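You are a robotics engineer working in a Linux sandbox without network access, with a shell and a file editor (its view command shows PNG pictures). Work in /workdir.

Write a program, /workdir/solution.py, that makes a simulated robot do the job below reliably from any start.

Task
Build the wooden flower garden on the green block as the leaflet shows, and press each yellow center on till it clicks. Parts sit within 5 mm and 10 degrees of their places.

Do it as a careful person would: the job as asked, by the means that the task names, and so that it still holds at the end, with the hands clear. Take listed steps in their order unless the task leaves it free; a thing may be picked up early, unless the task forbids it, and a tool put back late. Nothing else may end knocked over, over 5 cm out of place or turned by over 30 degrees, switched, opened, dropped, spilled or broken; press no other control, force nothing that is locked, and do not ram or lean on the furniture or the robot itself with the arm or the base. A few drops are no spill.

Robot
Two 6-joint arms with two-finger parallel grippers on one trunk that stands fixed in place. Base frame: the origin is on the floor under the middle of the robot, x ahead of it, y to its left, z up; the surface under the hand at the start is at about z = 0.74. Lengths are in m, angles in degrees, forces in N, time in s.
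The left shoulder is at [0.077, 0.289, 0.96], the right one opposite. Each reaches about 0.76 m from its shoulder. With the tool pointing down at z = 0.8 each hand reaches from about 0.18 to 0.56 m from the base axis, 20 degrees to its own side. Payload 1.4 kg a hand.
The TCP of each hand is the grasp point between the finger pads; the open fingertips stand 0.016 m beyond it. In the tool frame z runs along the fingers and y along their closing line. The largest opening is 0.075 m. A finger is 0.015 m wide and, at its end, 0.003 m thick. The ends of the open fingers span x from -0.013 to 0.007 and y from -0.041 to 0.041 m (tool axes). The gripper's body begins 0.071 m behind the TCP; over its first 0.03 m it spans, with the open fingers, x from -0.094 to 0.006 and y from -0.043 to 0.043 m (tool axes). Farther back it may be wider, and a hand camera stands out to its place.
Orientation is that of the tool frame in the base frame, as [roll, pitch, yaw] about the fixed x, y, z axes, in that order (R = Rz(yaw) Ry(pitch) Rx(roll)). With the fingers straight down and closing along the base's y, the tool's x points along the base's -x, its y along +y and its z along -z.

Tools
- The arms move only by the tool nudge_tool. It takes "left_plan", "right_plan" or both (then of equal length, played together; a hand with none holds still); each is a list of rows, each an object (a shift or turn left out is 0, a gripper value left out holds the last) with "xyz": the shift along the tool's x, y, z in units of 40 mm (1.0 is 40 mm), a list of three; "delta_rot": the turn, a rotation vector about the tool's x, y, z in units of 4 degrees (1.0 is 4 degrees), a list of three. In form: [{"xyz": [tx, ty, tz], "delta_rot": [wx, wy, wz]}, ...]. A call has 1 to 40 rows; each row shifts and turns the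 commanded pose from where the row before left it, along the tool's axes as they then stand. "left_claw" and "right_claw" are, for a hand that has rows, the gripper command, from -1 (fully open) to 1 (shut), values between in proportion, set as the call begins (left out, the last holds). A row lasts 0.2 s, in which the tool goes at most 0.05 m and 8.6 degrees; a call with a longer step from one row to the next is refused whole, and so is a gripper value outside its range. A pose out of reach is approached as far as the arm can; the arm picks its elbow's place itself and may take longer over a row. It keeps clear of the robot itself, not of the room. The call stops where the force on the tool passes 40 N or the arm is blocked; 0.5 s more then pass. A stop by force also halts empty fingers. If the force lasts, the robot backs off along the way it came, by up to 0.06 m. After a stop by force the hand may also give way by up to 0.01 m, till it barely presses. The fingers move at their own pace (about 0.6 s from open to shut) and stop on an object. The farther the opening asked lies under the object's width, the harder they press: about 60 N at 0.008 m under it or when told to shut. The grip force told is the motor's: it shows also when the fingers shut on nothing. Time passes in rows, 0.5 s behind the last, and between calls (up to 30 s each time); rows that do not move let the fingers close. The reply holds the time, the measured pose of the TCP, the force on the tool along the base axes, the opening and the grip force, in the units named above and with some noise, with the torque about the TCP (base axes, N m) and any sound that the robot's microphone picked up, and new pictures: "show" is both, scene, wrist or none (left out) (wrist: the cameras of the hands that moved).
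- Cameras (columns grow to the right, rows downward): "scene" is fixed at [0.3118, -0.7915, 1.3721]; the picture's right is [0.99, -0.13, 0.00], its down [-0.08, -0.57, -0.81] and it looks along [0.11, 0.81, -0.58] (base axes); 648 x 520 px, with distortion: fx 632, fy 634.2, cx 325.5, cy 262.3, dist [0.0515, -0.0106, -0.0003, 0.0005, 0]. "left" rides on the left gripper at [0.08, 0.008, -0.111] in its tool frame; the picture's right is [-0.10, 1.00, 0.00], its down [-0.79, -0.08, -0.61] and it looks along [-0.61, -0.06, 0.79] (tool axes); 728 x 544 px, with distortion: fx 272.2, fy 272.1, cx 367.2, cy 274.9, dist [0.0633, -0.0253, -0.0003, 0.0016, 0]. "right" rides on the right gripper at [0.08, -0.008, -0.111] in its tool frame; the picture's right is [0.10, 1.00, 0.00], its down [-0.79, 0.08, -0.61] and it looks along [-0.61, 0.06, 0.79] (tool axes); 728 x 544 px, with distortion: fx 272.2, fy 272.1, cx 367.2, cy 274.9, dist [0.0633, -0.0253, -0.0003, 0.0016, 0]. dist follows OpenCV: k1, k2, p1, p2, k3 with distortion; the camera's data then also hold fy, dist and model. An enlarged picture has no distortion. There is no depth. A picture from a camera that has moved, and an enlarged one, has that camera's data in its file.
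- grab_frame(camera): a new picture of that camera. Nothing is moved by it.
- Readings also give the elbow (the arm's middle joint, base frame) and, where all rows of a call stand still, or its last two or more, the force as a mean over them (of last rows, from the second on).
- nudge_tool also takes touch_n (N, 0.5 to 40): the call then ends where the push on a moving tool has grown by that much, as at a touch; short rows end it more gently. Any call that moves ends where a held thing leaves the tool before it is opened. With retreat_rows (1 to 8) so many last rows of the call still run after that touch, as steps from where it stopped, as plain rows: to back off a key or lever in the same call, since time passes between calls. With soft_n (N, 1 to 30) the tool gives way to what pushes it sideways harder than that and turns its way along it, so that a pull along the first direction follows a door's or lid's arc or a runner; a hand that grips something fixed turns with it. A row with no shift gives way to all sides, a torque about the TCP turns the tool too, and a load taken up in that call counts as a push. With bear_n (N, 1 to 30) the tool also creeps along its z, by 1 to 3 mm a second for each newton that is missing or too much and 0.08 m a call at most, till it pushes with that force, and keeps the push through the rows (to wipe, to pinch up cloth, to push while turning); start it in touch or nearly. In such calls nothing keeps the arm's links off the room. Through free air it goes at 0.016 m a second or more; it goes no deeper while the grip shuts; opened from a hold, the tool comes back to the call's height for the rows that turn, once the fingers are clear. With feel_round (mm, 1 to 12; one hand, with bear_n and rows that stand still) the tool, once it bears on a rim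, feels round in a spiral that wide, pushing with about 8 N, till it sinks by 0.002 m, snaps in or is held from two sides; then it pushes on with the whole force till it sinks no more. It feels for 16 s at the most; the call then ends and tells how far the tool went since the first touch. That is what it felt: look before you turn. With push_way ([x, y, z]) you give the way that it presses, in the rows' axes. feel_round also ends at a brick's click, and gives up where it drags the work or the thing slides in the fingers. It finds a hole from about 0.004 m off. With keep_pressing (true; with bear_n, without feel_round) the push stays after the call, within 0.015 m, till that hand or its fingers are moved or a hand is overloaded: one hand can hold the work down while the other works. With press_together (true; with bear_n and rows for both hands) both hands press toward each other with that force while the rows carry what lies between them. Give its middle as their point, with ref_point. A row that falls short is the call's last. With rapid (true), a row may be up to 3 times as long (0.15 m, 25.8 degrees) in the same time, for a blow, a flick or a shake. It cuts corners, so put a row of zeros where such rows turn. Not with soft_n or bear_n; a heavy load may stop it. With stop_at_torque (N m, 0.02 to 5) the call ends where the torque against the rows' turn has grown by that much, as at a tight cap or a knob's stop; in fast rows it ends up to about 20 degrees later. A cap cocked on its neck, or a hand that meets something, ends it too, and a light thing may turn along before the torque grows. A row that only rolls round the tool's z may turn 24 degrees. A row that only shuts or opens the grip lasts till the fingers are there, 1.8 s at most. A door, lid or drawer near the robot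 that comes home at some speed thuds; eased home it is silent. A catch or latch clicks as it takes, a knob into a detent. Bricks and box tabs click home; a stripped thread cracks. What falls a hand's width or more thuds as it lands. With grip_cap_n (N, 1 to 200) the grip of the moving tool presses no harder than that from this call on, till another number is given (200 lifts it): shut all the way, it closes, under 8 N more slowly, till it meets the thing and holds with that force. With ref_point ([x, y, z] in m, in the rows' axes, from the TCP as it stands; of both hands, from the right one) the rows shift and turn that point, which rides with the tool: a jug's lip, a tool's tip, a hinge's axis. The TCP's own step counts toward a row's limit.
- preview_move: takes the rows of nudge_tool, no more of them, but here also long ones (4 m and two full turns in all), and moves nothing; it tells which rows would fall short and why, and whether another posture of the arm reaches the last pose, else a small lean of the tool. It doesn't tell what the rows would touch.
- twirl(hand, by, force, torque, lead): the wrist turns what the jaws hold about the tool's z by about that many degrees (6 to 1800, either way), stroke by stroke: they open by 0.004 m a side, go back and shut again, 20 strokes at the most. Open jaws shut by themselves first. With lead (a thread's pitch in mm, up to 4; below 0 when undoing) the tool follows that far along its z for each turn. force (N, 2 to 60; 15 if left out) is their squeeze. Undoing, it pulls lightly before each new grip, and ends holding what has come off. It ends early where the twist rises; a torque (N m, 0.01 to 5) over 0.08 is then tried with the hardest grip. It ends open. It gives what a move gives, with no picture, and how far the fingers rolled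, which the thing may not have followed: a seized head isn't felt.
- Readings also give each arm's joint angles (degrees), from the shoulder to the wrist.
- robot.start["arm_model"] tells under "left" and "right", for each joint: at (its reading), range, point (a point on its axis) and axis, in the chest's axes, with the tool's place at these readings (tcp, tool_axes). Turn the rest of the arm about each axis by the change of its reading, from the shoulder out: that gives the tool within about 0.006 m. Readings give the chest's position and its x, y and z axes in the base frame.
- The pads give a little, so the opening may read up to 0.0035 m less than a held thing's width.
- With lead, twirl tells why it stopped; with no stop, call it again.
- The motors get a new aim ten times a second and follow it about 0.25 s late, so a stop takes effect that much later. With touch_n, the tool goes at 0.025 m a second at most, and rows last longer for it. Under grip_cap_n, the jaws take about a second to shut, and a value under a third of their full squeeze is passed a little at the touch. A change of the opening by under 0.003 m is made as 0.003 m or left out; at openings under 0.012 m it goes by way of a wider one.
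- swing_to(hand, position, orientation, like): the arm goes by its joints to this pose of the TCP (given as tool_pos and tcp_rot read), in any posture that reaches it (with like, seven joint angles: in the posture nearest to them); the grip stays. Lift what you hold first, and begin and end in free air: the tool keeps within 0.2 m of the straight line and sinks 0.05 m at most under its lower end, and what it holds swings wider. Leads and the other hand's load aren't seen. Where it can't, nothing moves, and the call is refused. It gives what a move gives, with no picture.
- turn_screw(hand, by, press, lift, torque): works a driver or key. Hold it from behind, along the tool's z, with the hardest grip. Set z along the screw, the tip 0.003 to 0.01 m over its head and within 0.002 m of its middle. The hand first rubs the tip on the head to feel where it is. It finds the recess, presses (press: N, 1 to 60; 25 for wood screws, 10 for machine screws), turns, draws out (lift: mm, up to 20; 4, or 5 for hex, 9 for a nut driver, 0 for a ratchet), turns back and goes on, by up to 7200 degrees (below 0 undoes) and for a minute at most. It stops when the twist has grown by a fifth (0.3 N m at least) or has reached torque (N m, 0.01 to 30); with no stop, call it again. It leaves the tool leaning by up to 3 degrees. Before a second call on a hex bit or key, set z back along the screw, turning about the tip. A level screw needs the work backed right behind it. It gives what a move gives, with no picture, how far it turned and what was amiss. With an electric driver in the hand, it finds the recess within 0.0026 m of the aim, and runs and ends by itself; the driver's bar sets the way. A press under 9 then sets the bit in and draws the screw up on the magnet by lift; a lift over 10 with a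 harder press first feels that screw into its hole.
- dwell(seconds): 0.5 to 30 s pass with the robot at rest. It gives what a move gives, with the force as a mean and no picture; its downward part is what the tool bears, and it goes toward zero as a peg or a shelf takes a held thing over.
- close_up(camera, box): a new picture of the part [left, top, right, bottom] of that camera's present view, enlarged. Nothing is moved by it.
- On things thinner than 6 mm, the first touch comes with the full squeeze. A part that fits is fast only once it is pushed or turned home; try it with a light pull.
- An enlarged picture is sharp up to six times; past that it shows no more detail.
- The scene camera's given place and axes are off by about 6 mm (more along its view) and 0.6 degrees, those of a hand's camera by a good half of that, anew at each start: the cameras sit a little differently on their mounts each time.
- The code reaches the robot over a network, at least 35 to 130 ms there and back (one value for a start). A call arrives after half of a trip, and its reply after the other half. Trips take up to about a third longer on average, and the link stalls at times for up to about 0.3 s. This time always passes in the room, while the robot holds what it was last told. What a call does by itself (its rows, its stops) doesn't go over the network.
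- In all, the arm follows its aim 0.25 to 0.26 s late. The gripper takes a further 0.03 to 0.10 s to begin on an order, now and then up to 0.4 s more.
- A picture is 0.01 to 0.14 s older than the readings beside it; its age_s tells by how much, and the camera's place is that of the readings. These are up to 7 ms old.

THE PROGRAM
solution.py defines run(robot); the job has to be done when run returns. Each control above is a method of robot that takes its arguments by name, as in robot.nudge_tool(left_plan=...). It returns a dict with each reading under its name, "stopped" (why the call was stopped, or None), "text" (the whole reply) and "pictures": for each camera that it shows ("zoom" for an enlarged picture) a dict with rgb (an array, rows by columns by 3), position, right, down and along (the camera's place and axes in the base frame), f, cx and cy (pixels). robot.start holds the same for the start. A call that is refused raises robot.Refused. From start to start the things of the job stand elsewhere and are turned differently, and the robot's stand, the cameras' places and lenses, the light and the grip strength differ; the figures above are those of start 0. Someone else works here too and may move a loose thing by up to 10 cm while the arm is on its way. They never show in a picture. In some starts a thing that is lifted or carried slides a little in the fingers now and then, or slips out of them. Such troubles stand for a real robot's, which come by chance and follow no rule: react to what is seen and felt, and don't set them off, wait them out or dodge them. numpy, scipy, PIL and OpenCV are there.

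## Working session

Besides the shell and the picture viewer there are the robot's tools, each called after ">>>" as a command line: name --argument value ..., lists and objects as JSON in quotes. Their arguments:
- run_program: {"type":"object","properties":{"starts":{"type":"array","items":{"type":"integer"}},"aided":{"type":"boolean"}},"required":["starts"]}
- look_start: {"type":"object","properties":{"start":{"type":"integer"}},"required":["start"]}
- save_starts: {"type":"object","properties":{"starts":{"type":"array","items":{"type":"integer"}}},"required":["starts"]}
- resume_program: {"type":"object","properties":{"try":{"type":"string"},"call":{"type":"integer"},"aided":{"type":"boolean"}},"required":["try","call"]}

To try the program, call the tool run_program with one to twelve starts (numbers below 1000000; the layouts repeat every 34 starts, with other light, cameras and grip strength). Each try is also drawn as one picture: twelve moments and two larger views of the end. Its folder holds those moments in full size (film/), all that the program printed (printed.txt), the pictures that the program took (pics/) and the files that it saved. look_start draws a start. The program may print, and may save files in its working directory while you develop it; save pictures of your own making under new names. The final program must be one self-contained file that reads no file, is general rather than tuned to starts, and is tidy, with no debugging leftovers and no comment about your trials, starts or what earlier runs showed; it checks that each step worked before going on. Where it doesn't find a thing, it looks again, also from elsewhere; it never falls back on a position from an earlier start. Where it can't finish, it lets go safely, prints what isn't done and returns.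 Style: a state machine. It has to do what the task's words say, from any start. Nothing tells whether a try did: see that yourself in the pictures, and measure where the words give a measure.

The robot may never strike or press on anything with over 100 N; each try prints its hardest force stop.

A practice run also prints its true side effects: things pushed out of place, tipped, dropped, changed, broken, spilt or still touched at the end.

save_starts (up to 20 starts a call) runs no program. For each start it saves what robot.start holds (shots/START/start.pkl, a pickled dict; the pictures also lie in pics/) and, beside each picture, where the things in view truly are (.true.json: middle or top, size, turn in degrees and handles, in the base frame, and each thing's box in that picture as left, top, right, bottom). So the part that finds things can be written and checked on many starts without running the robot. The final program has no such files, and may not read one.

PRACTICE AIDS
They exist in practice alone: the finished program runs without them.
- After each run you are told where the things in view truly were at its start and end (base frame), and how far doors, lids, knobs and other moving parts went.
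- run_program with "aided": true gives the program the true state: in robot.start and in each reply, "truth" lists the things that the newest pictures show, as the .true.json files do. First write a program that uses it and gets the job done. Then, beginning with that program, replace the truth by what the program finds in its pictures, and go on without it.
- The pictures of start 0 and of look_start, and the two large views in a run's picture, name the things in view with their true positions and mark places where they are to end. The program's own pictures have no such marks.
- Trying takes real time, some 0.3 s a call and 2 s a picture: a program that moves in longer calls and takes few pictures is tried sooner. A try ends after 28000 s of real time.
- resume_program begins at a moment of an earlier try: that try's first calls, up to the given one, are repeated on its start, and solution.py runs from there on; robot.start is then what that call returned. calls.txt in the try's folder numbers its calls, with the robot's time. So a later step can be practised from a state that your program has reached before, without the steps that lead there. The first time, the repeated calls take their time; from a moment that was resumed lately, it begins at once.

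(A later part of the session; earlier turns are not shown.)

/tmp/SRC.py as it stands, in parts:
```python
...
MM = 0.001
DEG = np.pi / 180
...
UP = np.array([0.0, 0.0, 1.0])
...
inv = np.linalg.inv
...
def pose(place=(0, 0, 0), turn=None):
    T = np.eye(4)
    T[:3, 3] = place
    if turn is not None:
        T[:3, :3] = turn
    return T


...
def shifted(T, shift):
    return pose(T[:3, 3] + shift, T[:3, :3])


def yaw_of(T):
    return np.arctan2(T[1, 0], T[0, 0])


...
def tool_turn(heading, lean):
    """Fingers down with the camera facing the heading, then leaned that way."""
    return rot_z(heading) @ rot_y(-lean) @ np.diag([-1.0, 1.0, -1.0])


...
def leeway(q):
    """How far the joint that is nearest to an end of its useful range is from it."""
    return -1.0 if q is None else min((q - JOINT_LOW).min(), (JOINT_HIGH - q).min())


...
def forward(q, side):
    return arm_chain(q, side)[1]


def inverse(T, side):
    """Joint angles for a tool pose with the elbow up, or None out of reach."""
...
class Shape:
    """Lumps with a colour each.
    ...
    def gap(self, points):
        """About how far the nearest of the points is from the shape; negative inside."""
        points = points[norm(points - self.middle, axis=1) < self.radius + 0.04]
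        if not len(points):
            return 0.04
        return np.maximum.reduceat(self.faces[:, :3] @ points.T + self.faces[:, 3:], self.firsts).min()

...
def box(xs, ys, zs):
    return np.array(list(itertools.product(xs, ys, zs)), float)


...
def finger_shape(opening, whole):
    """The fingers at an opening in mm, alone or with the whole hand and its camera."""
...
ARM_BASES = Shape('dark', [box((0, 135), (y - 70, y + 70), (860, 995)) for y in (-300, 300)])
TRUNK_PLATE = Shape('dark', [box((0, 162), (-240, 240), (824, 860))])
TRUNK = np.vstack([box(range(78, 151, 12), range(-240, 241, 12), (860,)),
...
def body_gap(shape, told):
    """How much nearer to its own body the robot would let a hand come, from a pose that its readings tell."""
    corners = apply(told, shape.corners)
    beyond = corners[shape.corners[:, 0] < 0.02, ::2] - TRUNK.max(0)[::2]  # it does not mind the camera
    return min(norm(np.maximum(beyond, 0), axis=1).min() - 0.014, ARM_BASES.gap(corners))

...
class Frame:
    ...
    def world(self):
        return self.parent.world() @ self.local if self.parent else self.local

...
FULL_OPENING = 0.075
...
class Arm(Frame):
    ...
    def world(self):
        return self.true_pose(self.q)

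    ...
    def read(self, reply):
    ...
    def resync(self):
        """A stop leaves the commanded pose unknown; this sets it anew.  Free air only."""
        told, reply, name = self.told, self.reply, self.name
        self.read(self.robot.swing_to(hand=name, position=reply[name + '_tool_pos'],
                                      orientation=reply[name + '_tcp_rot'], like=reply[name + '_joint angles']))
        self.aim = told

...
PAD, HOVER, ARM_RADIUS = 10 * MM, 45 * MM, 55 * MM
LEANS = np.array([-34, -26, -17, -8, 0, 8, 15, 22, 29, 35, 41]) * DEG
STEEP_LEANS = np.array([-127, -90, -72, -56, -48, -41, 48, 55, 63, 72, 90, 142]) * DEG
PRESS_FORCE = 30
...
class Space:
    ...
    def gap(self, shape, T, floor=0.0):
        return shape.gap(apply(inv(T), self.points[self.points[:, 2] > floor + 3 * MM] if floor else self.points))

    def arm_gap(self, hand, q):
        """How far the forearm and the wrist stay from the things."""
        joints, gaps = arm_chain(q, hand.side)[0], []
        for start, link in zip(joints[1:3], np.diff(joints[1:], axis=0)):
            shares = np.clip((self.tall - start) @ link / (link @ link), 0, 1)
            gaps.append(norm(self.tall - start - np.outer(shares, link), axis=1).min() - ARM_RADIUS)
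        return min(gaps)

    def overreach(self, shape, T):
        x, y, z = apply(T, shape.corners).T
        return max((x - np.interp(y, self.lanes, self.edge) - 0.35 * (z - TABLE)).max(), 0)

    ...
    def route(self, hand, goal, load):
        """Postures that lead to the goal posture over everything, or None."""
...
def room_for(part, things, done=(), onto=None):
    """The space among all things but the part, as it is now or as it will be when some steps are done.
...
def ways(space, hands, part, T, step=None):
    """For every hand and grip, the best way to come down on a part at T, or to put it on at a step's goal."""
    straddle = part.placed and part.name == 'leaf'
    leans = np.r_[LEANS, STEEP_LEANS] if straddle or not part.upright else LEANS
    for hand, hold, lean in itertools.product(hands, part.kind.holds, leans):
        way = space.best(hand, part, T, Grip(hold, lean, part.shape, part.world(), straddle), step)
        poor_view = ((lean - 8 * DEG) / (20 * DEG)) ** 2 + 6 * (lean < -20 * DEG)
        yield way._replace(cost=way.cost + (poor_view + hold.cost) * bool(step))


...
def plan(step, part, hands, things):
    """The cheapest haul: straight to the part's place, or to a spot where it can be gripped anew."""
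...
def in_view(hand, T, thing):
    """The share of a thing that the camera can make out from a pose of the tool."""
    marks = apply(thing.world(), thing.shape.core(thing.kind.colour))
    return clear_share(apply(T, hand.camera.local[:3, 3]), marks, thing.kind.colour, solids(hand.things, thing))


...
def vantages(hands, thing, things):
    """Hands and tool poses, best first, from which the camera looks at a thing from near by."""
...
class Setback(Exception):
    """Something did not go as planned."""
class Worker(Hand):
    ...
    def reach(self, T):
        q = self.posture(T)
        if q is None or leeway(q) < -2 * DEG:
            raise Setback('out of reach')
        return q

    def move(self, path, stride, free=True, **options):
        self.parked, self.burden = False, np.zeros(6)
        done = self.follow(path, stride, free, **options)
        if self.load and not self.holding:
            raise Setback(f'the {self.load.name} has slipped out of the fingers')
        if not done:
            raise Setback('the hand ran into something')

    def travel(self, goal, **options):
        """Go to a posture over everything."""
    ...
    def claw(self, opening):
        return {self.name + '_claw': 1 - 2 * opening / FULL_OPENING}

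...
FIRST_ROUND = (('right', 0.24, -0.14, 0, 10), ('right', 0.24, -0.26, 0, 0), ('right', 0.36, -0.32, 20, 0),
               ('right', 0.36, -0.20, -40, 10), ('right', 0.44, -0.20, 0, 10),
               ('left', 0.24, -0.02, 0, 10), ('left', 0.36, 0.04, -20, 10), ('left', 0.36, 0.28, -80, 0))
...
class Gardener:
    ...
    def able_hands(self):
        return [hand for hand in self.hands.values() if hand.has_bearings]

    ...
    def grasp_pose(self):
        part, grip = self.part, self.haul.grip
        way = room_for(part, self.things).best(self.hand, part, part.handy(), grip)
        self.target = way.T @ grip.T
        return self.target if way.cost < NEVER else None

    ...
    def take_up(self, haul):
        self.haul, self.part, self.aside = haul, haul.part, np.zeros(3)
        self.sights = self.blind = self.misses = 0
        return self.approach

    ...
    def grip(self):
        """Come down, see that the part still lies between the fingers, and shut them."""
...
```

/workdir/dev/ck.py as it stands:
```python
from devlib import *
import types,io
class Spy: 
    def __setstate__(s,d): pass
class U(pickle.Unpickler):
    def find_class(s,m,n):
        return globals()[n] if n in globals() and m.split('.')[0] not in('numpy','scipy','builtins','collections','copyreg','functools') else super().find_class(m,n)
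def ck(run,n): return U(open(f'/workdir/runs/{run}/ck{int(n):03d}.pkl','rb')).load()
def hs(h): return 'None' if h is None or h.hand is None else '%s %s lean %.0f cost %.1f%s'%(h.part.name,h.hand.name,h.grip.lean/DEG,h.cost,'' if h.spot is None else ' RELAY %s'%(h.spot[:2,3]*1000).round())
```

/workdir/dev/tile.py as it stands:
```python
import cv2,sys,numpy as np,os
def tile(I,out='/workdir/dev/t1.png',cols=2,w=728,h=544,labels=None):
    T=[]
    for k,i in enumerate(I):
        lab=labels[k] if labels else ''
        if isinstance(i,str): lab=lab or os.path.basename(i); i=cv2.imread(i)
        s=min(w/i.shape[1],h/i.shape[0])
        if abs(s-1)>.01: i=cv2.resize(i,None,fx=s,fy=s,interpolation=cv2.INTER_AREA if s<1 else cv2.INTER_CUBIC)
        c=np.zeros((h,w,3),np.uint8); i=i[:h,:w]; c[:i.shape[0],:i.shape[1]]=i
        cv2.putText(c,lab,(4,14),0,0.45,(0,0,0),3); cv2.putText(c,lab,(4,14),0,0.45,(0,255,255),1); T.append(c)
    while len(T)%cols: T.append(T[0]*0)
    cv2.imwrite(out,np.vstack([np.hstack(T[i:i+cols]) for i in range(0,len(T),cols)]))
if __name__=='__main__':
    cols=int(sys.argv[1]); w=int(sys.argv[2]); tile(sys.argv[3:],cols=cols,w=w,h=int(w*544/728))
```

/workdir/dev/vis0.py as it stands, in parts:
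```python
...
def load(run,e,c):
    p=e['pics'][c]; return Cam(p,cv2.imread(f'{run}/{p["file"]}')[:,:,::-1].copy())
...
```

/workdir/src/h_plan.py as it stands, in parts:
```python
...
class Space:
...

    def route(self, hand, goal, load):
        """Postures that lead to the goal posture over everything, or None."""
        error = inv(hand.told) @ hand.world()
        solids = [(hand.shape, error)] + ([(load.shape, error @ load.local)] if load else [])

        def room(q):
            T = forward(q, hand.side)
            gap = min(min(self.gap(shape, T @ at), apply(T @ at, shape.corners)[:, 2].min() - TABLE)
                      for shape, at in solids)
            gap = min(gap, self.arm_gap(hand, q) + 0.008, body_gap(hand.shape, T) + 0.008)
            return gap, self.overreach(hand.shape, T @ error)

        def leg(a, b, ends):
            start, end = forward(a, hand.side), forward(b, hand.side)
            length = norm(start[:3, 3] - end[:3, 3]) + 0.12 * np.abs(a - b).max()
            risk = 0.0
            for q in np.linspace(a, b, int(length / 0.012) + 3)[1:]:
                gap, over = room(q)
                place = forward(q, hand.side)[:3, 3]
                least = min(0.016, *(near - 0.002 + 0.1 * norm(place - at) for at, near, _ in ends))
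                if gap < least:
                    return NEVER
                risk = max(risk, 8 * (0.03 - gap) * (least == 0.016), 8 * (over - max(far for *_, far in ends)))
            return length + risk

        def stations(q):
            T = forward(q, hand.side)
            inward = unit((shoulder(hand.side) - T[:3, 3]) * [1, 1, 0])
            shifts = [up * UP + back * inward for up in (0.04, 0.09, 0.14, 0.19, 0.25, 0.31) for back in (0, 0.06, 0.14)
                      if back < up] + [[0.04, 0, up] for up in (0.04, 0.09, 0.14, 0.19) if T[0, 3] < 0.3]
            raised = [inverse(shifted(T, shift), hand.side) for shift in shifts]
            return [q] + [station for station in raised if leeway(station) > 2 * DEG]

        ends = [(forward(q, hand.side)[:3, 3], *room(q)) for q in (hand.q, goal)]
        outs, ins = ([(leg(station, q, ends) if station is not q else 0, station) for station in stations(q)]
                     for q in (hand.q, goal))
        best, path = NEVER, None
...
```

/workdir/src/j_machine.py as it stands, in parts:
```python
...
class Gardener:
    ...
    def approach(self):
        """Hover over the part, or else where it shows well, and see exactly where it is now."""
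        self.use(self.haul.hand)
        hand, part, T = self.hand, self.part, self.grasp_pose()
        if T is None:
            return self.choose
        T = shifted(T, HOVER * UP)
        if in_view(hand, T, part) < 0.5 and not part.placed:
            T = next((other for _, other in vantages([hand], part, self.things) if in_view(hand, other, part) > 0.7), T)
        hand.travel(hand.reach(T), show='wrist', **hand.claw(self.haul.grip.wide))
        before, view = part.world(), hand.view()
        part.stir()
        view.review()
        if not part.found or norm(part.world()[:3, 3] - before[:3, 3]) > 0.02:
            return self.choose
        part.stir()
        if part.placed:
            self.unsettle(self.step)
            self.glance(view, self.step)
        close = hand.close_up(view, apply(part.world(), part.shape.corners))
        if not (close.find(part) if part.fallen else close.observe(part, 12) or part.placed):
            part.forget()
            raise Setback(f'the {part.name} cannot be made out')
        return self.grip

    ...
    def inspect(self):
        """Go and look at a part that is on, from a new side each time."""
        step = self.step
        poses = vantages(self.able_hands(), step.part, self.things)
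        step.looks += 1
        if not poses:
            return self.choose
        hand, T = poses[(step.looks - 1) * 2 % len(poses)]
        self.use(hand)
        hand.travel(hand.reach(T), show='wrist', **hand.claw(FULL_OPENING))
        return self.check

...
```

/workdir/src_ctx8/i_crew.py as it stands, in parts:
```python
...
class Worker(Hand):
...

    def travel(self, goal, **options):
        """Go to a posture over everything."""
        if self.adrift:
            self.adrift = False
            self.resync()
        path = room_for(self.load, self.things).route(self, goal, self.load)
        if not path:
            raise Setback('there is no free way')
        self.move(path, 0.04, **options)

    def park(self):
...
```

View /workdir/dev/t1.png

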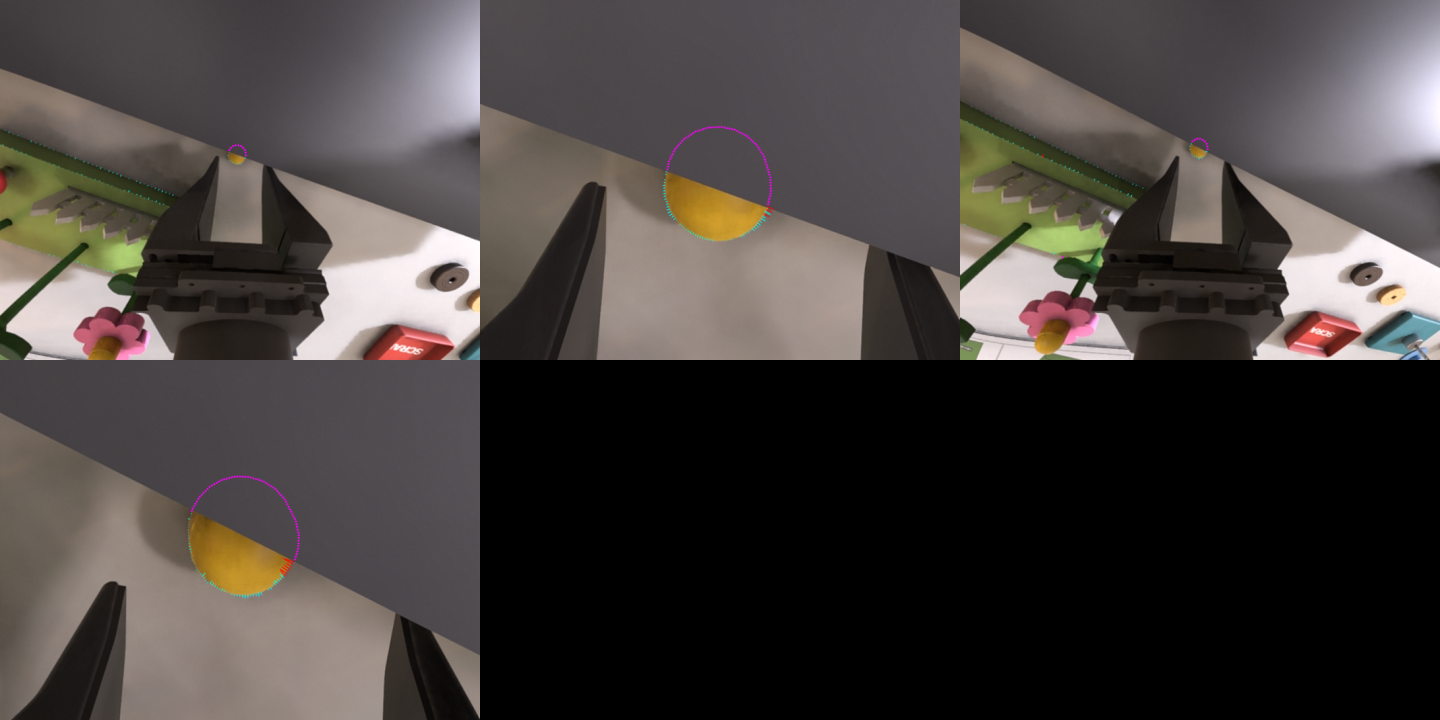

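```bash
cd /workdir && export OMP_NUM_THREADS=1; cat > /tmp/a.py <<'E'
import sys; sys.path.insert(0,'/workdir/dev')
from ck import *
L=pickle.load(open('/workdir/runs/023_start30/log.pkl','rb'))
print(L[422].keys())
for n in (421,422,423,424):
    e=L[n]; print(n,e.get('name'),{k:(len(v) if isinstance(v,list) else v) for k,v in e.get('k',e.get('args',{})).items()})
    r=e.get('r',e.get('reply')); print([l for l in r['text'].split('\n') if not l.startswith(('left','chest'))])
g=ck('023_start30',421); h=g.hands['right']
print(h.told[:3,3],h.aim[:3,3],body_gap(h.shape,h.told),body_gap(h.shape,h.aim))
name,x,y,hd,ln=FIRST_ROUND[0]
goal=inverse(pose([x, y, 0.99], tool_turn(hd * DEG, ln * DEG)),1)
p=room_for(None,g.things).route(h,goal,None)
a=h.q
for b in p:
    for q in np.linspace(a,b,8): T=forward(q,1); print((T[:3,3]*1000).round(),round(body_gap(h.shape,T)*1000,1))
    a=b
g=ck('023_start30',412)
for h in g.hands.values(): print(h.name,h.told[:3,3],[(m[:3,3]*1000).round() for m in h.mishaps])
E
python3 /tmp/a.py; cat dev/xlib.py | head -40
```

```text
dict_keys(['stopped', 'text', 'time', 'left_tool_pos', 'left_tcp_rot', 'left_ft_force', 'left_moment', 'left_opening', 'left_finger_force', 'left_joint angles', 'left_elbow', 'right_tool_pos', 'right_tcp_rot', 'right_ft_force', 'right_moment', 'right_opening', 'right_finger_force', 'right_joint angles', 'right_elbow', 'right hand out of reach, approached as far as the arm can', "right joints allow a turn about the tool's z of", 'chest position', 'chest axes', 'truth', 'pics', 'call', 'kw', 'tag', 'extra'])
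421 None {}
import sys,pickle,time,os
LOG=[]
class Spy:
    """dev wrapper: logs all calls (pictures as files)"""
    def __init__(s,robot): s.r=robot; s.start=robot.start; s.Refused=robot.Refused; s.tag=''; s.note('start',{},robot.start)
    def note(s,name,k,r):
        e={a:b for a,b in r.items() if a!='pictures'}
        e['pics']={c:dict(p) for c,p in r.get('pictures',{}).items()}
        for c,p in e['pics'].items():
            p['file']=f'i{len(LOG):03d}_{c}.png'; cv2.imwrite(p['file'],p.pop('rgb')[:,:,::-1],[16,1])
        e.update(call=name,kw=k,tag=s.tag,extra={}); LOG.append(e)
    def dump(s): pickle.dump(LOG,open('log.pkl','wb'))
    def __getattr__(s,name):
        def f(**k):
            r=getattr(s.r,name)(**k); s.note(name,k,r); return r
        return f
def truth(reply):
    T={}
    for t in reply.get('truth',[]): T.setdefault(t['name'],[]).append(t)
    return T
np.set_printoptions(precision=2,suppress=True,linewidth=170,sign=' ',floatmode='fixed')
def vec(T): x=pose_twist(T); return np.r_[x[:3]/MM,x[3:]/DEG]
def sig(c): s=np.sqrt(np.abs(np.diag(c))); return np.r_[s[:3]/MM,s[3:]/DEG]Traceback (most recent call last):
  File "/tmp/a.py", line 7, in <module>
    r=e.get('r',e.get('reply')); print([l for l in r['text'].split('\n') if not l.startswith(('left','chest'))])
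                                                   ~^^^^^^^^
TypeError: 'NoneType' object is not subscriptable
```

```bash
cd /workdir && export OMP_NUM_THREADS=1; python3 - <<'E'
s=open('/tmp/a.py').read()
s=s.replace("print(n,e.get('name'),{k:(len(v) if isinstance(v,list) else v) for k,v in e.get('k',e.get('args',{})).items()})","print(n,e['call'],{k:(len(v) if isinstance(v,list) else v) for k,v in e['kw'].items()})").replace("r=e.get('r',e.get('reply'))","r=e").replace("print(L[422].keys())","")
open('/tmp/a.py','w').write(s)
E
python3 /tmp/a.py
```

```text
421 grab_frame {'camera': 'right'}
['taken']
422 nudge_tool {'right_plan': 9, 'show': 'wrist'}
['time: 738.7', 'right_tool_pos: [0.1826, 0.0362, 0.8373]', 'right_tcp_rot: [176.3, -17.9, -158.4]', 'right_ft_force: [0.8, -0.2, 0.0]', 'right_moment: [0.0, -0.02, 0.06]', 'right_opening: 0.037', 'right_finger_force: 0.1', 'right_joint angles: [59.4, 43.4, 0.0, 83.2, 65.4, 76.2, 36.9]', 'right_elbow: [0.1622, -0.127, 1.152]', "right hand out of reach, approached as far as the arm can: row 1 (row 1: the arm would meet the robot's body; short by 0.007 m and 1.0 degrees)", "right joints allow a turn about the tool's z of: [40.0, 0.0]"]
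423 nudge_tool {'right_plan': 2}
['time: 739.5', 'right_tool_pos: [0.1815, 0.0344, 0.8386]', 'right_tcp_rot: [176.6, -18.3, -158.4]', 'right_ft_force: [-1.1, -0.6, 0.5]', 'right_moment: [0.01, -0.01, 0.03]', 'right_opening: 0.037', 'right_finger_force: 0.0', 'right_joint angles: [59.4, 43.3, 0.0, 83.2, 66.0, 76.2, 36.9]', 'right_elbow: [0.1622, -0.127, 1.152]', "right hand out of reach, approached as far as the arm can: row 1 (row 1: the arm would meet the robot's body; short by 0.032 m and 0.0 degrees)", "right joints allow a turn about the tool's z of: [40.0, 0.0]"]
424 nudge_tool {'right_plan': 2}
['time: 740.5', 'right_tool_pos: [0.198, 0.0364, 0.8735]', 'right_tcp_rot: [176.5, -18.7, -158.5]', 'right_ft_force: [-0.8, 0.1, -1.1]', 'right_moment: [0.03, 0.01, -0.02]', 'right_opening: 0.037', 'right_finger_force: 0.1', 'right_joint angles: [57.5, 43.3, 0.0, 74.9, 74.9, 76.2, 35.0]', 'right_elbow: [0.168, -0.1302, 1.1521]', "right joints allow a turn about the tool's z of: [80.0, -160.0]"]
[ 0.18  0.04  0.84] [ 0.18  0.04  0.84] 0.00037150959002381183 0.0006623834736988032
[ 183.00   36.00  836.00] 0.4
[ 201.00   18.00  865.00] 20.0
[216.00  -4.00 893.00] 40.6
[227.00 -28.00 918.00] 64.1
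[235.00 -54.00 940.00] 85.5
[240.00 -82.00 960.00] 102.2
[ 242.00 -111.00  976.00] 87.3
[ 240.00 -140.00  990.00] 80.8
right [ 0.24 -0.26  0.99] [array([ 441.00, -129.00,  766.00]), array([ 197.00,   46.00,  760.00]), array([ 197.00,   46.00,  760.00]), array([ 197.00,   46.00,  760.00])]
left [ 0.26  0.38  1.04] []
```

```bash
cd /workdir && export OMP_NUM_THREADS=1; cat > /tmp/e.py <<'E'
from dev.ed import *
sub(B,"TRUNK_PLATE = Shape('dark', [box((0, 162), (-240, 240), (824, 860))])","TRUNK_PLATE = Shape('dark', [box((0, 176), (-240, 240), (824, 860))])  # as a screen, with room for error")
sub(H,"LEANS = np.array([-34, -26, -17, -8, 0, 8, 15, 22, 29, 35, 41]) * DEG\nSTEEP_LEANS = np.array([-127, -90, -72, -56, -48, -41, 48, 55, 63, 72, 90, 142]) * DEG",
"LEANS = np.array([-34, -26, -17, -8, 0, 8, 15, 22, 29, 35, 41, 48, 54]) * DEG\nSTEEP_LEANS = np.array([-127, -90, -72, -56, -48, -41, 63, 72, 90, 142]) * DEG")
sub(H,"+ 6 * (lean < -20 * DEG)","+ 6 * (not -20 * DEG < lean < 45 * DEG)")
E
PYTHONPATH=/workdir python3 /tmp/e.py; cat dev/devlib.py | head -20
cat > /tmp/a.py <<'E'
import sys; sys.path.insert(0,'/workdir/dev')
from ck import *
g=ck('023_start30',412)
for h in g.hands.values(): h.mishaps=[]
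st=next(s for s in g.steps if not s.part); p=[p for p in g.things if p.name=='center' and not p.placed][-1]
haul=plan(st,p,g.able_hands(),g.things); print(hs(haul)); g.take_up(haul); g.hand=h=haul.hand
T=shifted(g.grasp_pose(),HOVER*UP); print(T[:3,3]*1000,in_view(h,T,p))
sp=room_for(None,g.things); q=h.reach(T)
print(sp.route(h,q,None))
error = inv(h.told) @ h.world()
def rm(q):
    T=forward(q,h.side); return np.array([sp.gap(h.shape,T@error),sp.arm_gap(h,q),body_gap(h.shape,T),leeway(q)/DEG/1000])*1000
print(h.opening,rm(q))
T0=forward(q,h.side)
for sh in ([0,0,.01],[0,0,.02],[0,0,.04],[0,0,.09],[.01,0,.01],[.02,0,.02],[.04,0,.04],[.04,0,.09],[.04,0,.14]):
    print(sh,rm(inverse(shifted(T0,sh),h.side)))
for hh,V in vantages([h],p,g.things)[:6]: print((V[:3,3]*1000).round(),in_view(h,V,p))
E
python3 /tmp/a.py
```

```text
import sys,pickle,json,glob,os,time; sys.path.insert(0,'/workdir/dev')
_src=''.join(open(f).read() for f in sorted(glob.glob('/workdir/src/*.py')))
open('/tmp/SRC.py','w').write(_src)
exec(compile(_src,'/tmp/SRC.py','exec'),globals())
from tile import tile
from scipy.optimize import least_squares
np.set_printoptions(precision=2,suppress=True,linewidth=170,sign=' ',floatmode='fixed')
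def pic(run,e,c=None):
    p=dict(e['pics'][c] if c else next(iter(e['pics'].values()))); p['rgb']=cv2.imread(f'{run}/{p["file"]}')[:,:,::-1]; return Picture(p)
def vec(T): x=pose_twist(T); return np.r_[x[:3]/MM,x[3:]/DEG]
def sig(c): s=np.sqrt(np.diag(c)); return np.r_[s[:3]/MM,s[3:]/DEG]
def rp(e,h='right'): return pose(e[h+'_tool_pos'],Rotation.from_euler('xyz',e[h+'_tcp_rot'],degrees=True).as_matrix())
def draw(P,items=(),fits=(),scale=1,crop=None):
    im=np.uint8(P.rgb[:,:,::-1]).copy()
    if scale!=1: im=cv2.resize(im,None,fx=scale,fy=scale,interpolation=cv2.INTER_CUBIC)
    S=lambda p:tuple(np.int32(np.round(((np.asarray(p)+.5)*scale-.5)*16)).tolist())
    for sh,T in items:
        for p in Outline(P,sh,T).pixels: cv2.circle(im,S(p),6,(255,255,0),-1,16,4)
    for f in fits:
        if f.expected<6: continue
center right lean -17 cost 6.5
[ 197.46   46.00  804.87] 0.0
[array([ 1.03,  0.76,  1.19,  1.45,  1.32,  0.71]), array([ 1.03,  0.87,  1.36,  1.16,  1.32,  0.71])]
0.037 [ 25.15  79.38   7.09  21.44]
[0, 0, 0.01] [ 27.20  86.68   7.09  19.80]
[0, 0, 0.02] [ 24.96  94.23   7.09  18.13]
[0, 0, 0.04] [  22.72  107.43    7.09   14.64]
[0, 0, 0.09] [  31.40  138.58   22.97    5.17]
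[0.01, 0, 0.01] [ 24.39  82.61  17.09  18.45]
[0.02, 0, 0.02] [ 21.18  87.01  27.09  15.38]
[0.04, 0, 0.04] [ 28.63  97.60  47.09   8.84]
[0.04, 0, 0.09] [ 59.52 130.40  54.52  -0.92]
[0.04, 0, 0.14] [ 82.58 169.64  86.97 -13.08]
[ 187.00    1.00  899.00] 1.0
[ 225.00   45.00  849.00] 1.0
[ 218.00   26.00  849.00] 1.0
[ 229.00   16.00  899.00] 1.0
[ 218.00   64.00  849.00] 1.0
[ 240.00   45.00  899.00] 1.0
```

```bash
cd /workdir && export OMP_NUM_THREADS=1; cat > /tmp/a.py <<'E'
import sys; sys.path.insert(0,'/workdir/dev')
from ck import *
g=ck('023_start30',412)
h=g.hands['right']; M=h.mishaps[:]
for k in (1,2,3,4):
    h.mishaps=M[:k]
    st=next(s for s in g.steps if not s.part); p=[p for p in g.things if p.name=='center' and not p.placed][-1]
    haul=plan(st,p,[h],g.things); print(hs(haul)); g.take_up(haul); g.hand=h=haul.hand
    T=shifted(g.grasp_pose(),HOVER*UP); print(T[:3,3]*1000,yaw_of(T)/DEG,in_view(h,T,p))
    sp=room_for(None,g.things); q=h.reach(T)
    for op in (.037,.075):
      h.opening=op; t=time.time(); print(op,sp.route(h,q,None),time.time()-t)
    error = inv(h.told) @ h.world()
    def rm(q):
        T=forward(q,h.side); return np.array([sp.gap(h.shape,T@error),sp.arm_gap(h,q),body_gap(h.shape,T),leeway(q)/DEG/1000])*1000
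    print(h.opening,rm(q))
E
python3 /tmp/a.py; grep -n "@41[0-2]" runs/023_start30/trace.txt | cut -c1-200;  python3 - <<'E'
import pickle
L=pickle.load(open('/workdir/runs/023_start30/log.pkl','rb'))
print([ (n,L[n]['right_opening']) for n in range(405,415)])
E
```

```text
center right lean -17 cost 6.5
[ 197.46   46.00  804.87] -161.58634870400473 0.0
0.037 [array([ 1.03,  0.76,  1.19,  1.45,  1.32,  0.71]), array([ 1.03,  0.87,  1.36,  1.16,  1.32,  0.71])] 0.07642364501953125
0.075 None 0.032928466796875
0.075 [ 10.51  79.38   1.77  21.44]
center right lean -17 cost 9.3
[ 197.46   46.00  804.87] -161.58634870400473 0.0
0.037 [array([ 1.03,  0.76,  1.19,  1.45,  1.32,  0.71]), array([ 1.03,  0.87,  1.36,  1.16,  1.32,  0.71])] 0.07972264289855957
0.075 None 0.03345203399658203
0.075 [ 10.51  79.38   1.77  21.44]
center right lean -8 cost 10.7
[ 195.85   45.84  804.57] -146.586696550562 0.0
0.037 [array([ 1.02,  0.78,  1.12,  1.41,  1.46,  0.46]), array([ 1.10,  0.79,  1.46,  1.04,  1.45,  0.54])] 0.07182931900024414
0.075 [array([ 1.02,  0.78,  1.12,  1.41,  1.46,  0.46]), array([ 1.10,  0.79,  1.46,  1.04,  1.45,  0.54])] 0.0755925178527832
0.075 [ 8.36 92.17 -7.46 21.92]
center right lean -8 cost 11.8
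[ 195.85   45.84  804.57] -146.586696550562 0.0
0.037 [array([ 1.02,  0.78,  1.12,  1.41,  1.46,  0.46]), array([ 1.10,  0.79,  1.46,  1.04,  1.45,  0.54])] 0.07493019104003906
0.075 [array([ 1.02,  0.78,  1.12,  1.41,  1.46,  0.46]), array([ 1.10,  0.79,  1.46,  1.04,  1.45,  0.54])] 0.07702445983886719
0.075 [ 8.36 92.17 -7.46 21.92]
887:CHOOSE @410 t701
889:SEARCH @410 t701
895:CHOOSE @412 t706
897:APPROACH @412 t706 center right lean -17 x3 cost 9.5
898:RECOVER @412 t706 there is no free way
901:CHOOSE @412 t706
903:APPROACH @412 t706 center right lean -17 x3 cost 12.4
904:RECOVER @412 t706 there is no free way
907:CHOOSE @412 t706
909:APPROACH @412 t706 center left lean -17 x3 cost 9.7Traceback (most recent call last):
  File "<stdin>", line 3, in <module>
KeyError: 'right_opening'
```

```bash
cd /workdir && cat src/*.py > /tmp/cur.py; diff runs/023_start30/solution.py /tmp/cur.py | grep -v "^<.*say\|^---" | cut -c1-200 | head -70
```

```text
261,264c261,267
<     edge = [(29.9, 0), (27.4, 4.1), (22.9, 7.9), (17, 9.9), (10.9, 8.9), (6, 7.35)]
<     lobes = [prism([(side * x, flank * y) for x, y in edge for flank in (1, -1)], 0.1, 8.9) for side in (1, -1)]
<     waist = prism([(i * x, j * y) for x, y in ((6, 7.35), (0, 7.9)) for i in (1, -1) for j in (1, -1)], 0.1, 8.9)
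<     return Shape('green', lobes + [waist], [turned([(4.56, 8.9)], sides=16)])
>     def lump(edge, sides):
>         return [(side * (x - bevel * x / 30), flank * (y - bevel * np.sign(y)), z) for x, y in edge for side in sides
>                 for flank in (1, -1) for z, bevel in ((0, 0.5), (0.5, 0), (8.55, 0), (9.05, 0.5))]
> 
>     edge = [(29.95, 0), (27.3, 4.28), (23.14, 7.93), (17.13, 9.94), (10.98, 8.9), (6, 7.41), (0, 7.9)]
>     return Shape('green', [lump(edge[:6], [1]), lump(edge[:6], [-1]), lump(edge[5:], [1, -1])],
>                  [turned([(4.56, 9)], sides=16)])
313c316
< TRUNK_PLATE = Shape('dark', [box((0, 162), (-240, 240), (824, 860))])
> TRUNK_PLATE = Shape('dark', [box((0, 176), (-240, 240), (824, 860))])  # as a screen, with room for error
339a343,345
> SOFT = 0.3 * MM  # how far from a rounded edge the light may put it
> 
> 
523c529
<         self.bevelled = len(shape.ridges) > 0
>         self.bevelled, self.scale = len(shape.ridges) > 0, picture.f / norm(apply(self.T, shape.middle))
540c546,547
<         grains = np.where(rim | self.bevelled, 2.0, 1.0) * self.grain
>         soft = (self.outline.creases | (self.outline.colours == 'hole')) & (self.outline.colours != 'ridge')
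>         grains = np.hypot(np.where(rim | self.bevelled, 2.0, 1.0) * self.grain, soft * SOFT * self.scale)
1115,1116c1122,1123
< LEANS = np.array([-34, -26, -17, -8, 0, 8, 15, 22, 29, 35, 41]) * DEG
< STEEP_LEANS = np.array([-127, -90, -72, -56, -48, -41, 48, 55, 63, 72, 90, 142]) * DEG
> LEANS = np.array([-34, -26, -17, -8, 0, 8, 15, 22, 29, 35, 41, 48, 54]) * DEG
> STEEP_LEANS = np.array([-127, -90, -72, -56, -48, -41, 63, 72, 90, 142]) * DEG
1325c1332
<         poor_view = ((lean - 8 * DEG) / (20 * DEG)) ** 2 + 6 * (lean < -20 * DEG)
>         poor_view = ((lean - 8 * DEG) / (20 * DEG)) ** 2 + 6 * (not -20 * DEG < lean < 45 * DEG)
2058,2143d2064
< import sys,pickle,time,os
< LOG=[]
< class Spy:
<     """dev wrapper: logs all calls (pictures as files)"""
<     def __init__(s,robot): s.r=robot; s.start=robot.start; s.Refused=robot.Refused; s.tag=''; s.note('start',{},robot.start)
<     def note(s,name,k,r):
<         e={a:b for a,b in r.items() if a!='pictures'}
<         e['pics']={c:dict(p) for c,p in r.get('pictures',{}).items()}
<         for c,p in e['pics'].items():
<             p['file']=f'i{len(LOG):03d}_{c}.png'; cv2.imwrite(p['file'],p.pop('rgb')[:,:,::-1],[16,1])
<         e.update(call=name,kw=k,tag=s.tag,extra={}); LOG.append(e)
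<     def dump(s): pickle.dump(LOG,open('log.pkl','wb'))
<     def __getattr__(s,name):
<         def f(**k):
<             r=getattr(s.r,name)(**k); s.note(name,k,r); return r
<         return f
< def truth(reply):
<     T={}
<     for t in reply.get('truth',[]): T.setdefault(t['name'],[]).append(t)
<     return T
< np.set_printoptions(precision=2,suppress=True,linewidth=170,sign=' ',floatmode='fixed')
< def vec(T): x=pose_twist(T); return np.r_[x[:3]/MM,x[3:]/DEG]
< def sig(c): s=np.sqrt(np.abs(np.diag(c))); return np.r_[s[:3]/MM,s[3:]/DEG]
< # dev wrapper: traces states, fits and moves; checkpoints for resume
< import copy
< TN={'fence':'picket fence','lawn':'lawn block','holder':'stem block','toadstool':'wooden toadstool','leaf':'leaf pair','center':'flower center'}
< OUT=open('trace.txt','w'); G=[None]
< def fm(x,n=1): return '['+' '.join(('%.'+str(n)+'f')%v for v in x)+']'
< Spy.__getstate__=lambda s:{'x':0}
< Spy.__setstate__=lambda s,d:None
< def _ga(s,name):
<     if name.startswith('__') or name=='r': raise AttributeError(name)
<     def f(**k):
<         r=getattr(s.r,name)(**k); s.note(name,k,r); return r
<     return f
```

```bash
cd /workdir && export OMP_NUM_THREADS=1; cat > /tmp/e.py <<'E'
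from dev.ed import *
sub(H,'''    def route(self, hand, goal, load):
        """Postures that lead to the goal posture over everything, or None."""
        error = inv(hand.told) @ hand.world()
        solids = [(hand.shape, error)] + ([(load.shape, error @ load.local)] if load else [])
''','''    def route(self, hand, goal, opening, berth):
        """Postures that lead to the goal posture, giving all things a berth if the two ends allow it; or None."""
        error, fingers, load = inv(hand.told) @ hand.world(), finger_shape(round(opening / MM), True), hand.load
        bodies = [(fingers, error)] + ([(load.shape, error @ load.local)] if load else [])
''')
sub(H,"                      for shape, at in solids)\n            gap = min(gap, self.arm_gap(hand, q) + 0.008, body_gap(hand.shape, T) + 0.008)\n            return gap, self.overreach(hand.shape, T @ error)",
"                      for shape, at in bodies)\n            gap = min(gap, self.arm_gap(hand, q) + 0.008, body_gap(fingers, T) + 0.008)\n            return gap, self.overreach(fingers, T @ error)")
sub(H,"least = min(0.016, *(near","least = min(berth, *(near")
sub(H,"(least == 0.016)","(least == berth)")
sub(H,'''                      if back < up] + [[0.04, 0, up] for up in (0.04, 0.09, 0.14, 0.19) if T[0, 3] < 0.3]
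            raised = [inverse(shifted(T, shift), hand.side) for shift in shifts]
            return [q] + [station for station in raised if leeway(station) > 2 * DEG]
''','''                      if back < up] + [[0.04, 0, up] for up in (0.04, 0.09, 0.14, 0.19) if T[0, 3] < 0.3]
            raised, level = [], pose(T[:3, 3], tool_turn(np.arctan2(-T[0, 1], T[1, 1]), 10 * DEG))
            for shift in shifts:
                options = (inverse(shifted(start, shift), hand.side) for start in (T, level))
                raised += [station for station in options if leeway(station) > 2 * DEG][:1]
            return [q] + raised
''')
sub(I,'''    def travel(self, goal, **options):
        """Go to a posture over everything."""
        if self.adrift:
            self.adrift = False
            self.resync()
        path = room_for(self.load, self.things).route(self, goal, self.load)
        if not path:
            raise Setback('there is no free way')
        self.move(path, 0.04, **options)
''','''    def travel(self, goal, opening=None, **options):
        """Go to a posture over everything, and set the opening on the way."""
        if self.adrift:
            self.adrift = False
            self.resync()
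        space, gape = room_for(self.load, self.things), opening or self.opening
        path = space.route(self, goal, gape, 16 * MM) or space.route(self, goal, gape, 9 * MM)
        if not path:
            raise Setback('there is no free way')
        self.move(path, 0.04, **options, **(self.claw(opening) if opening else {}))
''')
sub(J,"hand.travel(hand.reach(T), show='wrist', **hand.claw(self.haul.grip.wide))","hand.travel(hand.reach(T), self.haul.grip.wide, show='wrist')")
sub(J,"hand.travel(hand.reach(T), show='wrist', **hand.claw(FULL_OPENING))","hand.travel(hand.reach(T), FULL_OPENING, show='wrist')")
E
PYTHONPATH=/workdir python3 /tmp/e.py; sed -i 's/sp.route(h,q,None)/sp.route(h,q,op,.016) is not None,sp.route(h,q,op,.009) is not None/' /tmp/a.py; python3 /tmp/a.py; ls runs/023_start13/ck*; python3 dev/q1.py 023_start13 374 leaf
```

```text
center right lean -17 cost 6.5
[ 197.46   46.00  804.87] -161.58634870400473 0.0
0.037 True True 1.312943696975708
0.075 True True 1.0184078216552734
0.075 [ 10.51  79.38   1.77  21.44]
center right lean -17 cost 9.3
[ 197.46   46.00  804.87] -161.58634870400473 0.0
0.037 True True 1.3145830631256104
0.075 True True 0.9499666690826416
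0.075 [ 10.51  79.38   1.77  21.44]
center right lean -8 cost 10.7
[ 195.85   45.84  804.57] -146.586696550562 0.0
0.037 True True 1.1045355796813965
0.075 True True 0.9000780582427979
0.075 [ 8.36 92.17 -7.46 21.92]
center right lean -8 cost 11.8
[ 195.85   45.84  804.57] -146.586696550562 0.0
0.037 True True 1.1561405658721924
0.075 True True 0.9218194484710693
0.075 [ 8.36 92.17 -7.46 21.92]
runs/023_start13/ck010.pkl
runs/023_start13/ck053.pkl
runs/023_start13/ck090.pkl
runs/023_start13/ck092.pkl
runs/023_start13/ck134.pkl
runs/023_start13/ck157.pkl
runs/023_start13/ck184.pkl
runs/023_start13/ck279.pkl
runs/023_start13/ck333.pkl
runs/023_start13/ck364.pkl
runs/023_start13/ck366.pkl
runs/023_start13/ck367.pkl
runs/023_start13/ck372.pkl
runs/023_start13/ck373.pkl
runs/023_start13/ck374.pkl
leaf [ 638.39   80.96  739.89] 109.42711457905587 0.024751261850949224
-34  . . | . . | . . || . . | . . | . . ||
-26  . . | . . | . . || . . | . . | . . ||
-17  . . | . . | . . || . . | . . | . . ||
 -8  . . | . . | . . || . . | . . | . . ||
  0  . . | . . | . . || . . | . . | . . ||
  8  . . | . . | . . || . . | . . | . . ||
 15  . . | . . | . . || . . | . . | . . ||
 22  . . | . . | . . || . . | . . | . . ||
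 29  . . | . . | . . || . . | . . | . . ||
 35  . . | . . | . . || . . | . . | . . ||
 41  . . | . . | . . || . , | . . | . , ||
 48  . . | . . | . . || . 2 | . , | . 4 ||
 54  . . | . . | . . || . g | . 9 | . 6 ||
 48  . . | . . | . . || . 2 | . , | . 4 ||
leaf left lean 48 cost 8.2 RELAY [400.00 -40.00]
[array([ 301.00, -164.00,  810.00])]
```

```bash
cd /workdir && export OMP_NUM_THREADS=1; cat dev/tru.py; python3 dev/tru.py 022 023 | tail -22; python3 dev/at.py 023
```

```text
# true minus believed offset at every ENTER, in the tool's heading frame (x towards the camera)
from devlib import *
import re
TN={'fence':'picket fence','toadstool':'wooden toadstool','leaf':'leaf pair','center':'flower center'}
HT={'fence':30,'toadstool':26.8,'leaf':4.5,'center':8.6,'blossom':4.5,'long stem':84,'short stem':51.5,'middling stem':66.5}
def rows(run):
    L=pickle.load(open(run+'/log.pkl','rb')); lawn=next(t for t in L[0]['truth'] if t['name']=='lawn block'); yaw=lawn['yaw']*DEG
    W=pose(np.array(lawn['centre'])+[0,0,.013],rot_z(yaw))
    lines=open(run+'/trace.txt').read().split('\n')
    for i,l in enumerate(lines):
        if l.startswith('APPROACH'): w=l.split(); k=w.index('lean'); hand=w[k-1]; lean=int(w[k+1]); full=' '.join(w[3:k-1]); gx=w[k+2]
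        if l.startswith('ENTER'):
            n=int(l.split()[1][1:]); o=np.array(re.search(r'\[(.*)\]',lines[i+1])[1].split(),float); tilt=float(lines[i+1].split()[-1])
            j=next(j for j in range(i+1,len(lines)) if lines[j][:1] not in(' ','')); res=lines[j].split()[0]
            tr=L[n]['truth'] or []; T=rp(L[n-2] if hand+'_tool_pos' not in L[n] and 0 else L[max(m for m in range(n+1) if 'nudge' in L[m].get('name','nudge'))],hand) if 0 else None
            m=n
            while True:
                try: T=rp(L[m],hand); break
                except Exception: m-=1
            c=[t for t in tr if t['name']==TN.get(full,full)]
            if not c: continue
            p=min(c,key=lambda t:norm(np.array(t['centre'])-T[:3,3])); kind=full if full in HT else 'blossom'; pc=np.array(p['centre'])*1000
            if kind in('leaf','center','blossom'):
                st=[t for t in tr if t['name'].endswith(' stem') and t['name']!='stem block']
                if not st: continue
                s=min(st,key=lambda t:norm((np.array(t['centre'])*1000-pc)[:2])); H=STEM_HEIGHTS[s['name'].split()[0]]
                hole=apply(W,np.r_[STEM_HOLES[s['name'].split()[0]],0]*MM)*1000
                if s['tilt']>0: continue
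                seat=np.r_[np.array(s['centre'][:2])*500+hole[:2]/2,748+H-{'leaf':60,'center':9,'blossom':18}[kind]]
            else:
                at=FENCE_SLOT if kind=='fence' else TOADSTOOL_HOLE if kind=='toadstool' else STEM_HOLES[kind.split()[0]]
                seat=apply(W,np.r_[at,-18]*MM)*1000
            true=pc-[0,0,HT[kind]]-seat; err=true-rot_z(yaw)@o
            yield dict(run=run[5:],n=n,kind=kind.split()[-1],hand=hand,lean=lean,gx=gx,err=rot_z(-yaw_of(T))@err,hd=yaw_of(T),R=T[:3,:3],tilt=tilt,ok=res!='BACK_OUT',pt=p['tilt'])
if __name__=='__main__':
    R=[r for p in sys.argv[1:] for run in sorted(glob.glob('runs/'+p+'*')) for r in rows(run)]
    pickle.dump(R,open('/tmp/tru.pkl','wb'))
    for k in ('fence','toadstool','stem','leaf','blossom','center'):
        for lo,hi in ((-50,10),(11,25),(26,60)):
            e=np.array([r['err'] for r in R if r['kind']==k and lo<=r['lean']<=hi])
            if len(e): print('%-9s lean %3d..%2d n%2d'%(k,lo,hi,len(e)),e.mean(0).round(1),e.std(0).round(1))
    for run in sorted({r['run'] for r in R}):
        print(run,' '.join('%s%s%.1f%s'%(r['kind'][0],r['hand'][0].upper(),r['err'][0],'' if r['ok'] else 'X') for r in R if r['run']==run and r['kind'] in('leaf','blossom','center'))[:200])
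leaf      lean -50..10 n17 [ 0.80  0.10  0.90] [ 1.30  0.40  0.50]
leaf      lean  11..25 n13 [ 0.60  0.20  0.80] [ 0.60  0.30  0.40]
leaf      lean  26..60 n 7 [-0.80 -0.40 -0.20] [ 1.00  0.20  0.40]
blossom   lean -50..10 n 9 [-0.10  0.10 -0.40] [ 0.40  0.40  0.30]
blossom   lean  11..25 n17 [-0.40 -0.10 -0.40] [ 0.30  0.60  0.40]
blossom   lean  26..60 n18 [-0.60 -0.20 -0.30] [ 0.30  0.30  0.40]
center    lean -50..10 n23 [-0.30  0.10 -0.90] [ 0.60  0.40  0.50]
center    lean  11..25 n 5 [-0.30  0.20 -0.80] [ 0.40  0.40  0.30]
center    lean  26..60 n10 [ 0.40 -0.00 -0.40] [ 0.60  0.30  0.50]
022_start10 lL0.5 lR0.3 lL-1.2 bL-0.8 bL-0.3X bL-0.9 bL-1.1 cL0.0 cR-0.7X cR-0.7 cL0.5
022_start11 lR0.4 lR-0.3 bL-0.3 bR-0.5 bL-0.1 cR-0.8 cR-1.2 cR-0.2
022_start25 lR0.7 lR1.1 bR0.2X bR0.5 bR0.2 bR-0.3 cR0.8X cR-0.3 cR-0.6 cR0.6X cR0.9X
022_start3 lR0.4 lR0.5 lL-0.2 bL0.0 bR-0.1X bR-0.5 bL-0.5X bL-0.6X bL-0.4 cR-0.6X cR0.3 cR-0.1X cR-0.5
022_start30 lR1.5 lL-0.1 bL0.4 bL-0.3 bR-0.1X cR-0.5 cL0.7X cL0.7X cL0.5
022_start4 lR0.6 lR0.1 bR-0.2 bR0.2 cL0.1X cL0.4 cR-0.8
022_start8 lR0.2 lR-1.0 lR0.2 bL-0.8 bR-0.5 bL-0.4X bL-0.7X bL-0.7 cR-1.1 cR0.4
023_start1 lR-0.1 lR0.6 lR0.8 bR-0.2 bR-0.8 bR-0.8 cR-0.4 cR-0.4 cR0.1
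023_start13 lR0.9X lR3.9X lR3.9X lR-0.2 lR1.1
023_start21 lR1.1 lR0.5 lR0.2 bR-0.2 bR-0.6 bR-0.2 cR-0.6 cL0.4 cL-0.3
023_start30 lR2.1 lR-0.5 lL0.4 bL-0.6 bL-1.2X bL-1.0X bR-0.7 cR-0.4
023_start4 lR0.2 lR0.3 lR0.6 bR0.0 bR0.1 bR-0.5 cL-0.8 cR-0.0 cR-0.4
023_start8 lL0.3 lR-1.9 lL-2.6X bL-0.5 bR-0.4 bL-1.0X bL-0.9 cR-1.0 cL-0.1X cL1.5
== fence 7 6
 ok mean [-0.13 -0.14  2.97  0.06  0.07 -5.37] sd [ 0.16  0.33  0.53  0.42  0.32  0.53]
== toadstool 11 7
 ok mean [-0.19 -0.05  3.36  0.44 -0.02 -5.03] sd [ 0.23  0.39  0.50  0.67  0.28  1.08]
== stem 24 18
 ok mean [-0.13  0.09  3.57  0.09  0.18 -5.59] sd [ 0.32  0.31  0.60  0.40  0.23  0.95]
== leaf 21 21
 ok mean [ 0.05 -0.04  3.06  0.17  0.05 -5.16] sd [ 0.33  0.32  1.20  0.88  0.68  1.08]
== blossom 18 15
 ok mean [-0.14 -0.09  2.70  0.01 -0.34 -6.18] sd [ 0.27  0.31  0.58  0.54  0.83  1.06]
  X 023_start30 252 red l 29 [-0.40  0.00  3.50] [ 7.10 -0.50  0.10] 2.7
  X 023_start30 264 red l 29 [-0.30 -0.20  3.00] [ 6.70  0.30 -0.20] 2.6
  X 023_start8 440 pur l 35 [ 0.50 -0.20  3.50] [ 2.90  0.50  0.20] 0.2
== center 17 15
 ok mean [-0.05 -0.00  3.45 -0.04 -0.00 -5.69] sd [ 0.38  0.27  1.05  0.42  0.54  0.71]
  X 023_start30 382 cen l 29 [-0.40 -0.70  1.40] [ 3.00 -0.20 -0.40] 3.7
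  X 023_start8 558 cen l 35 [-0.40 -0.20  2.60] [ 2.70  0.90 -0.30] 1.0
```

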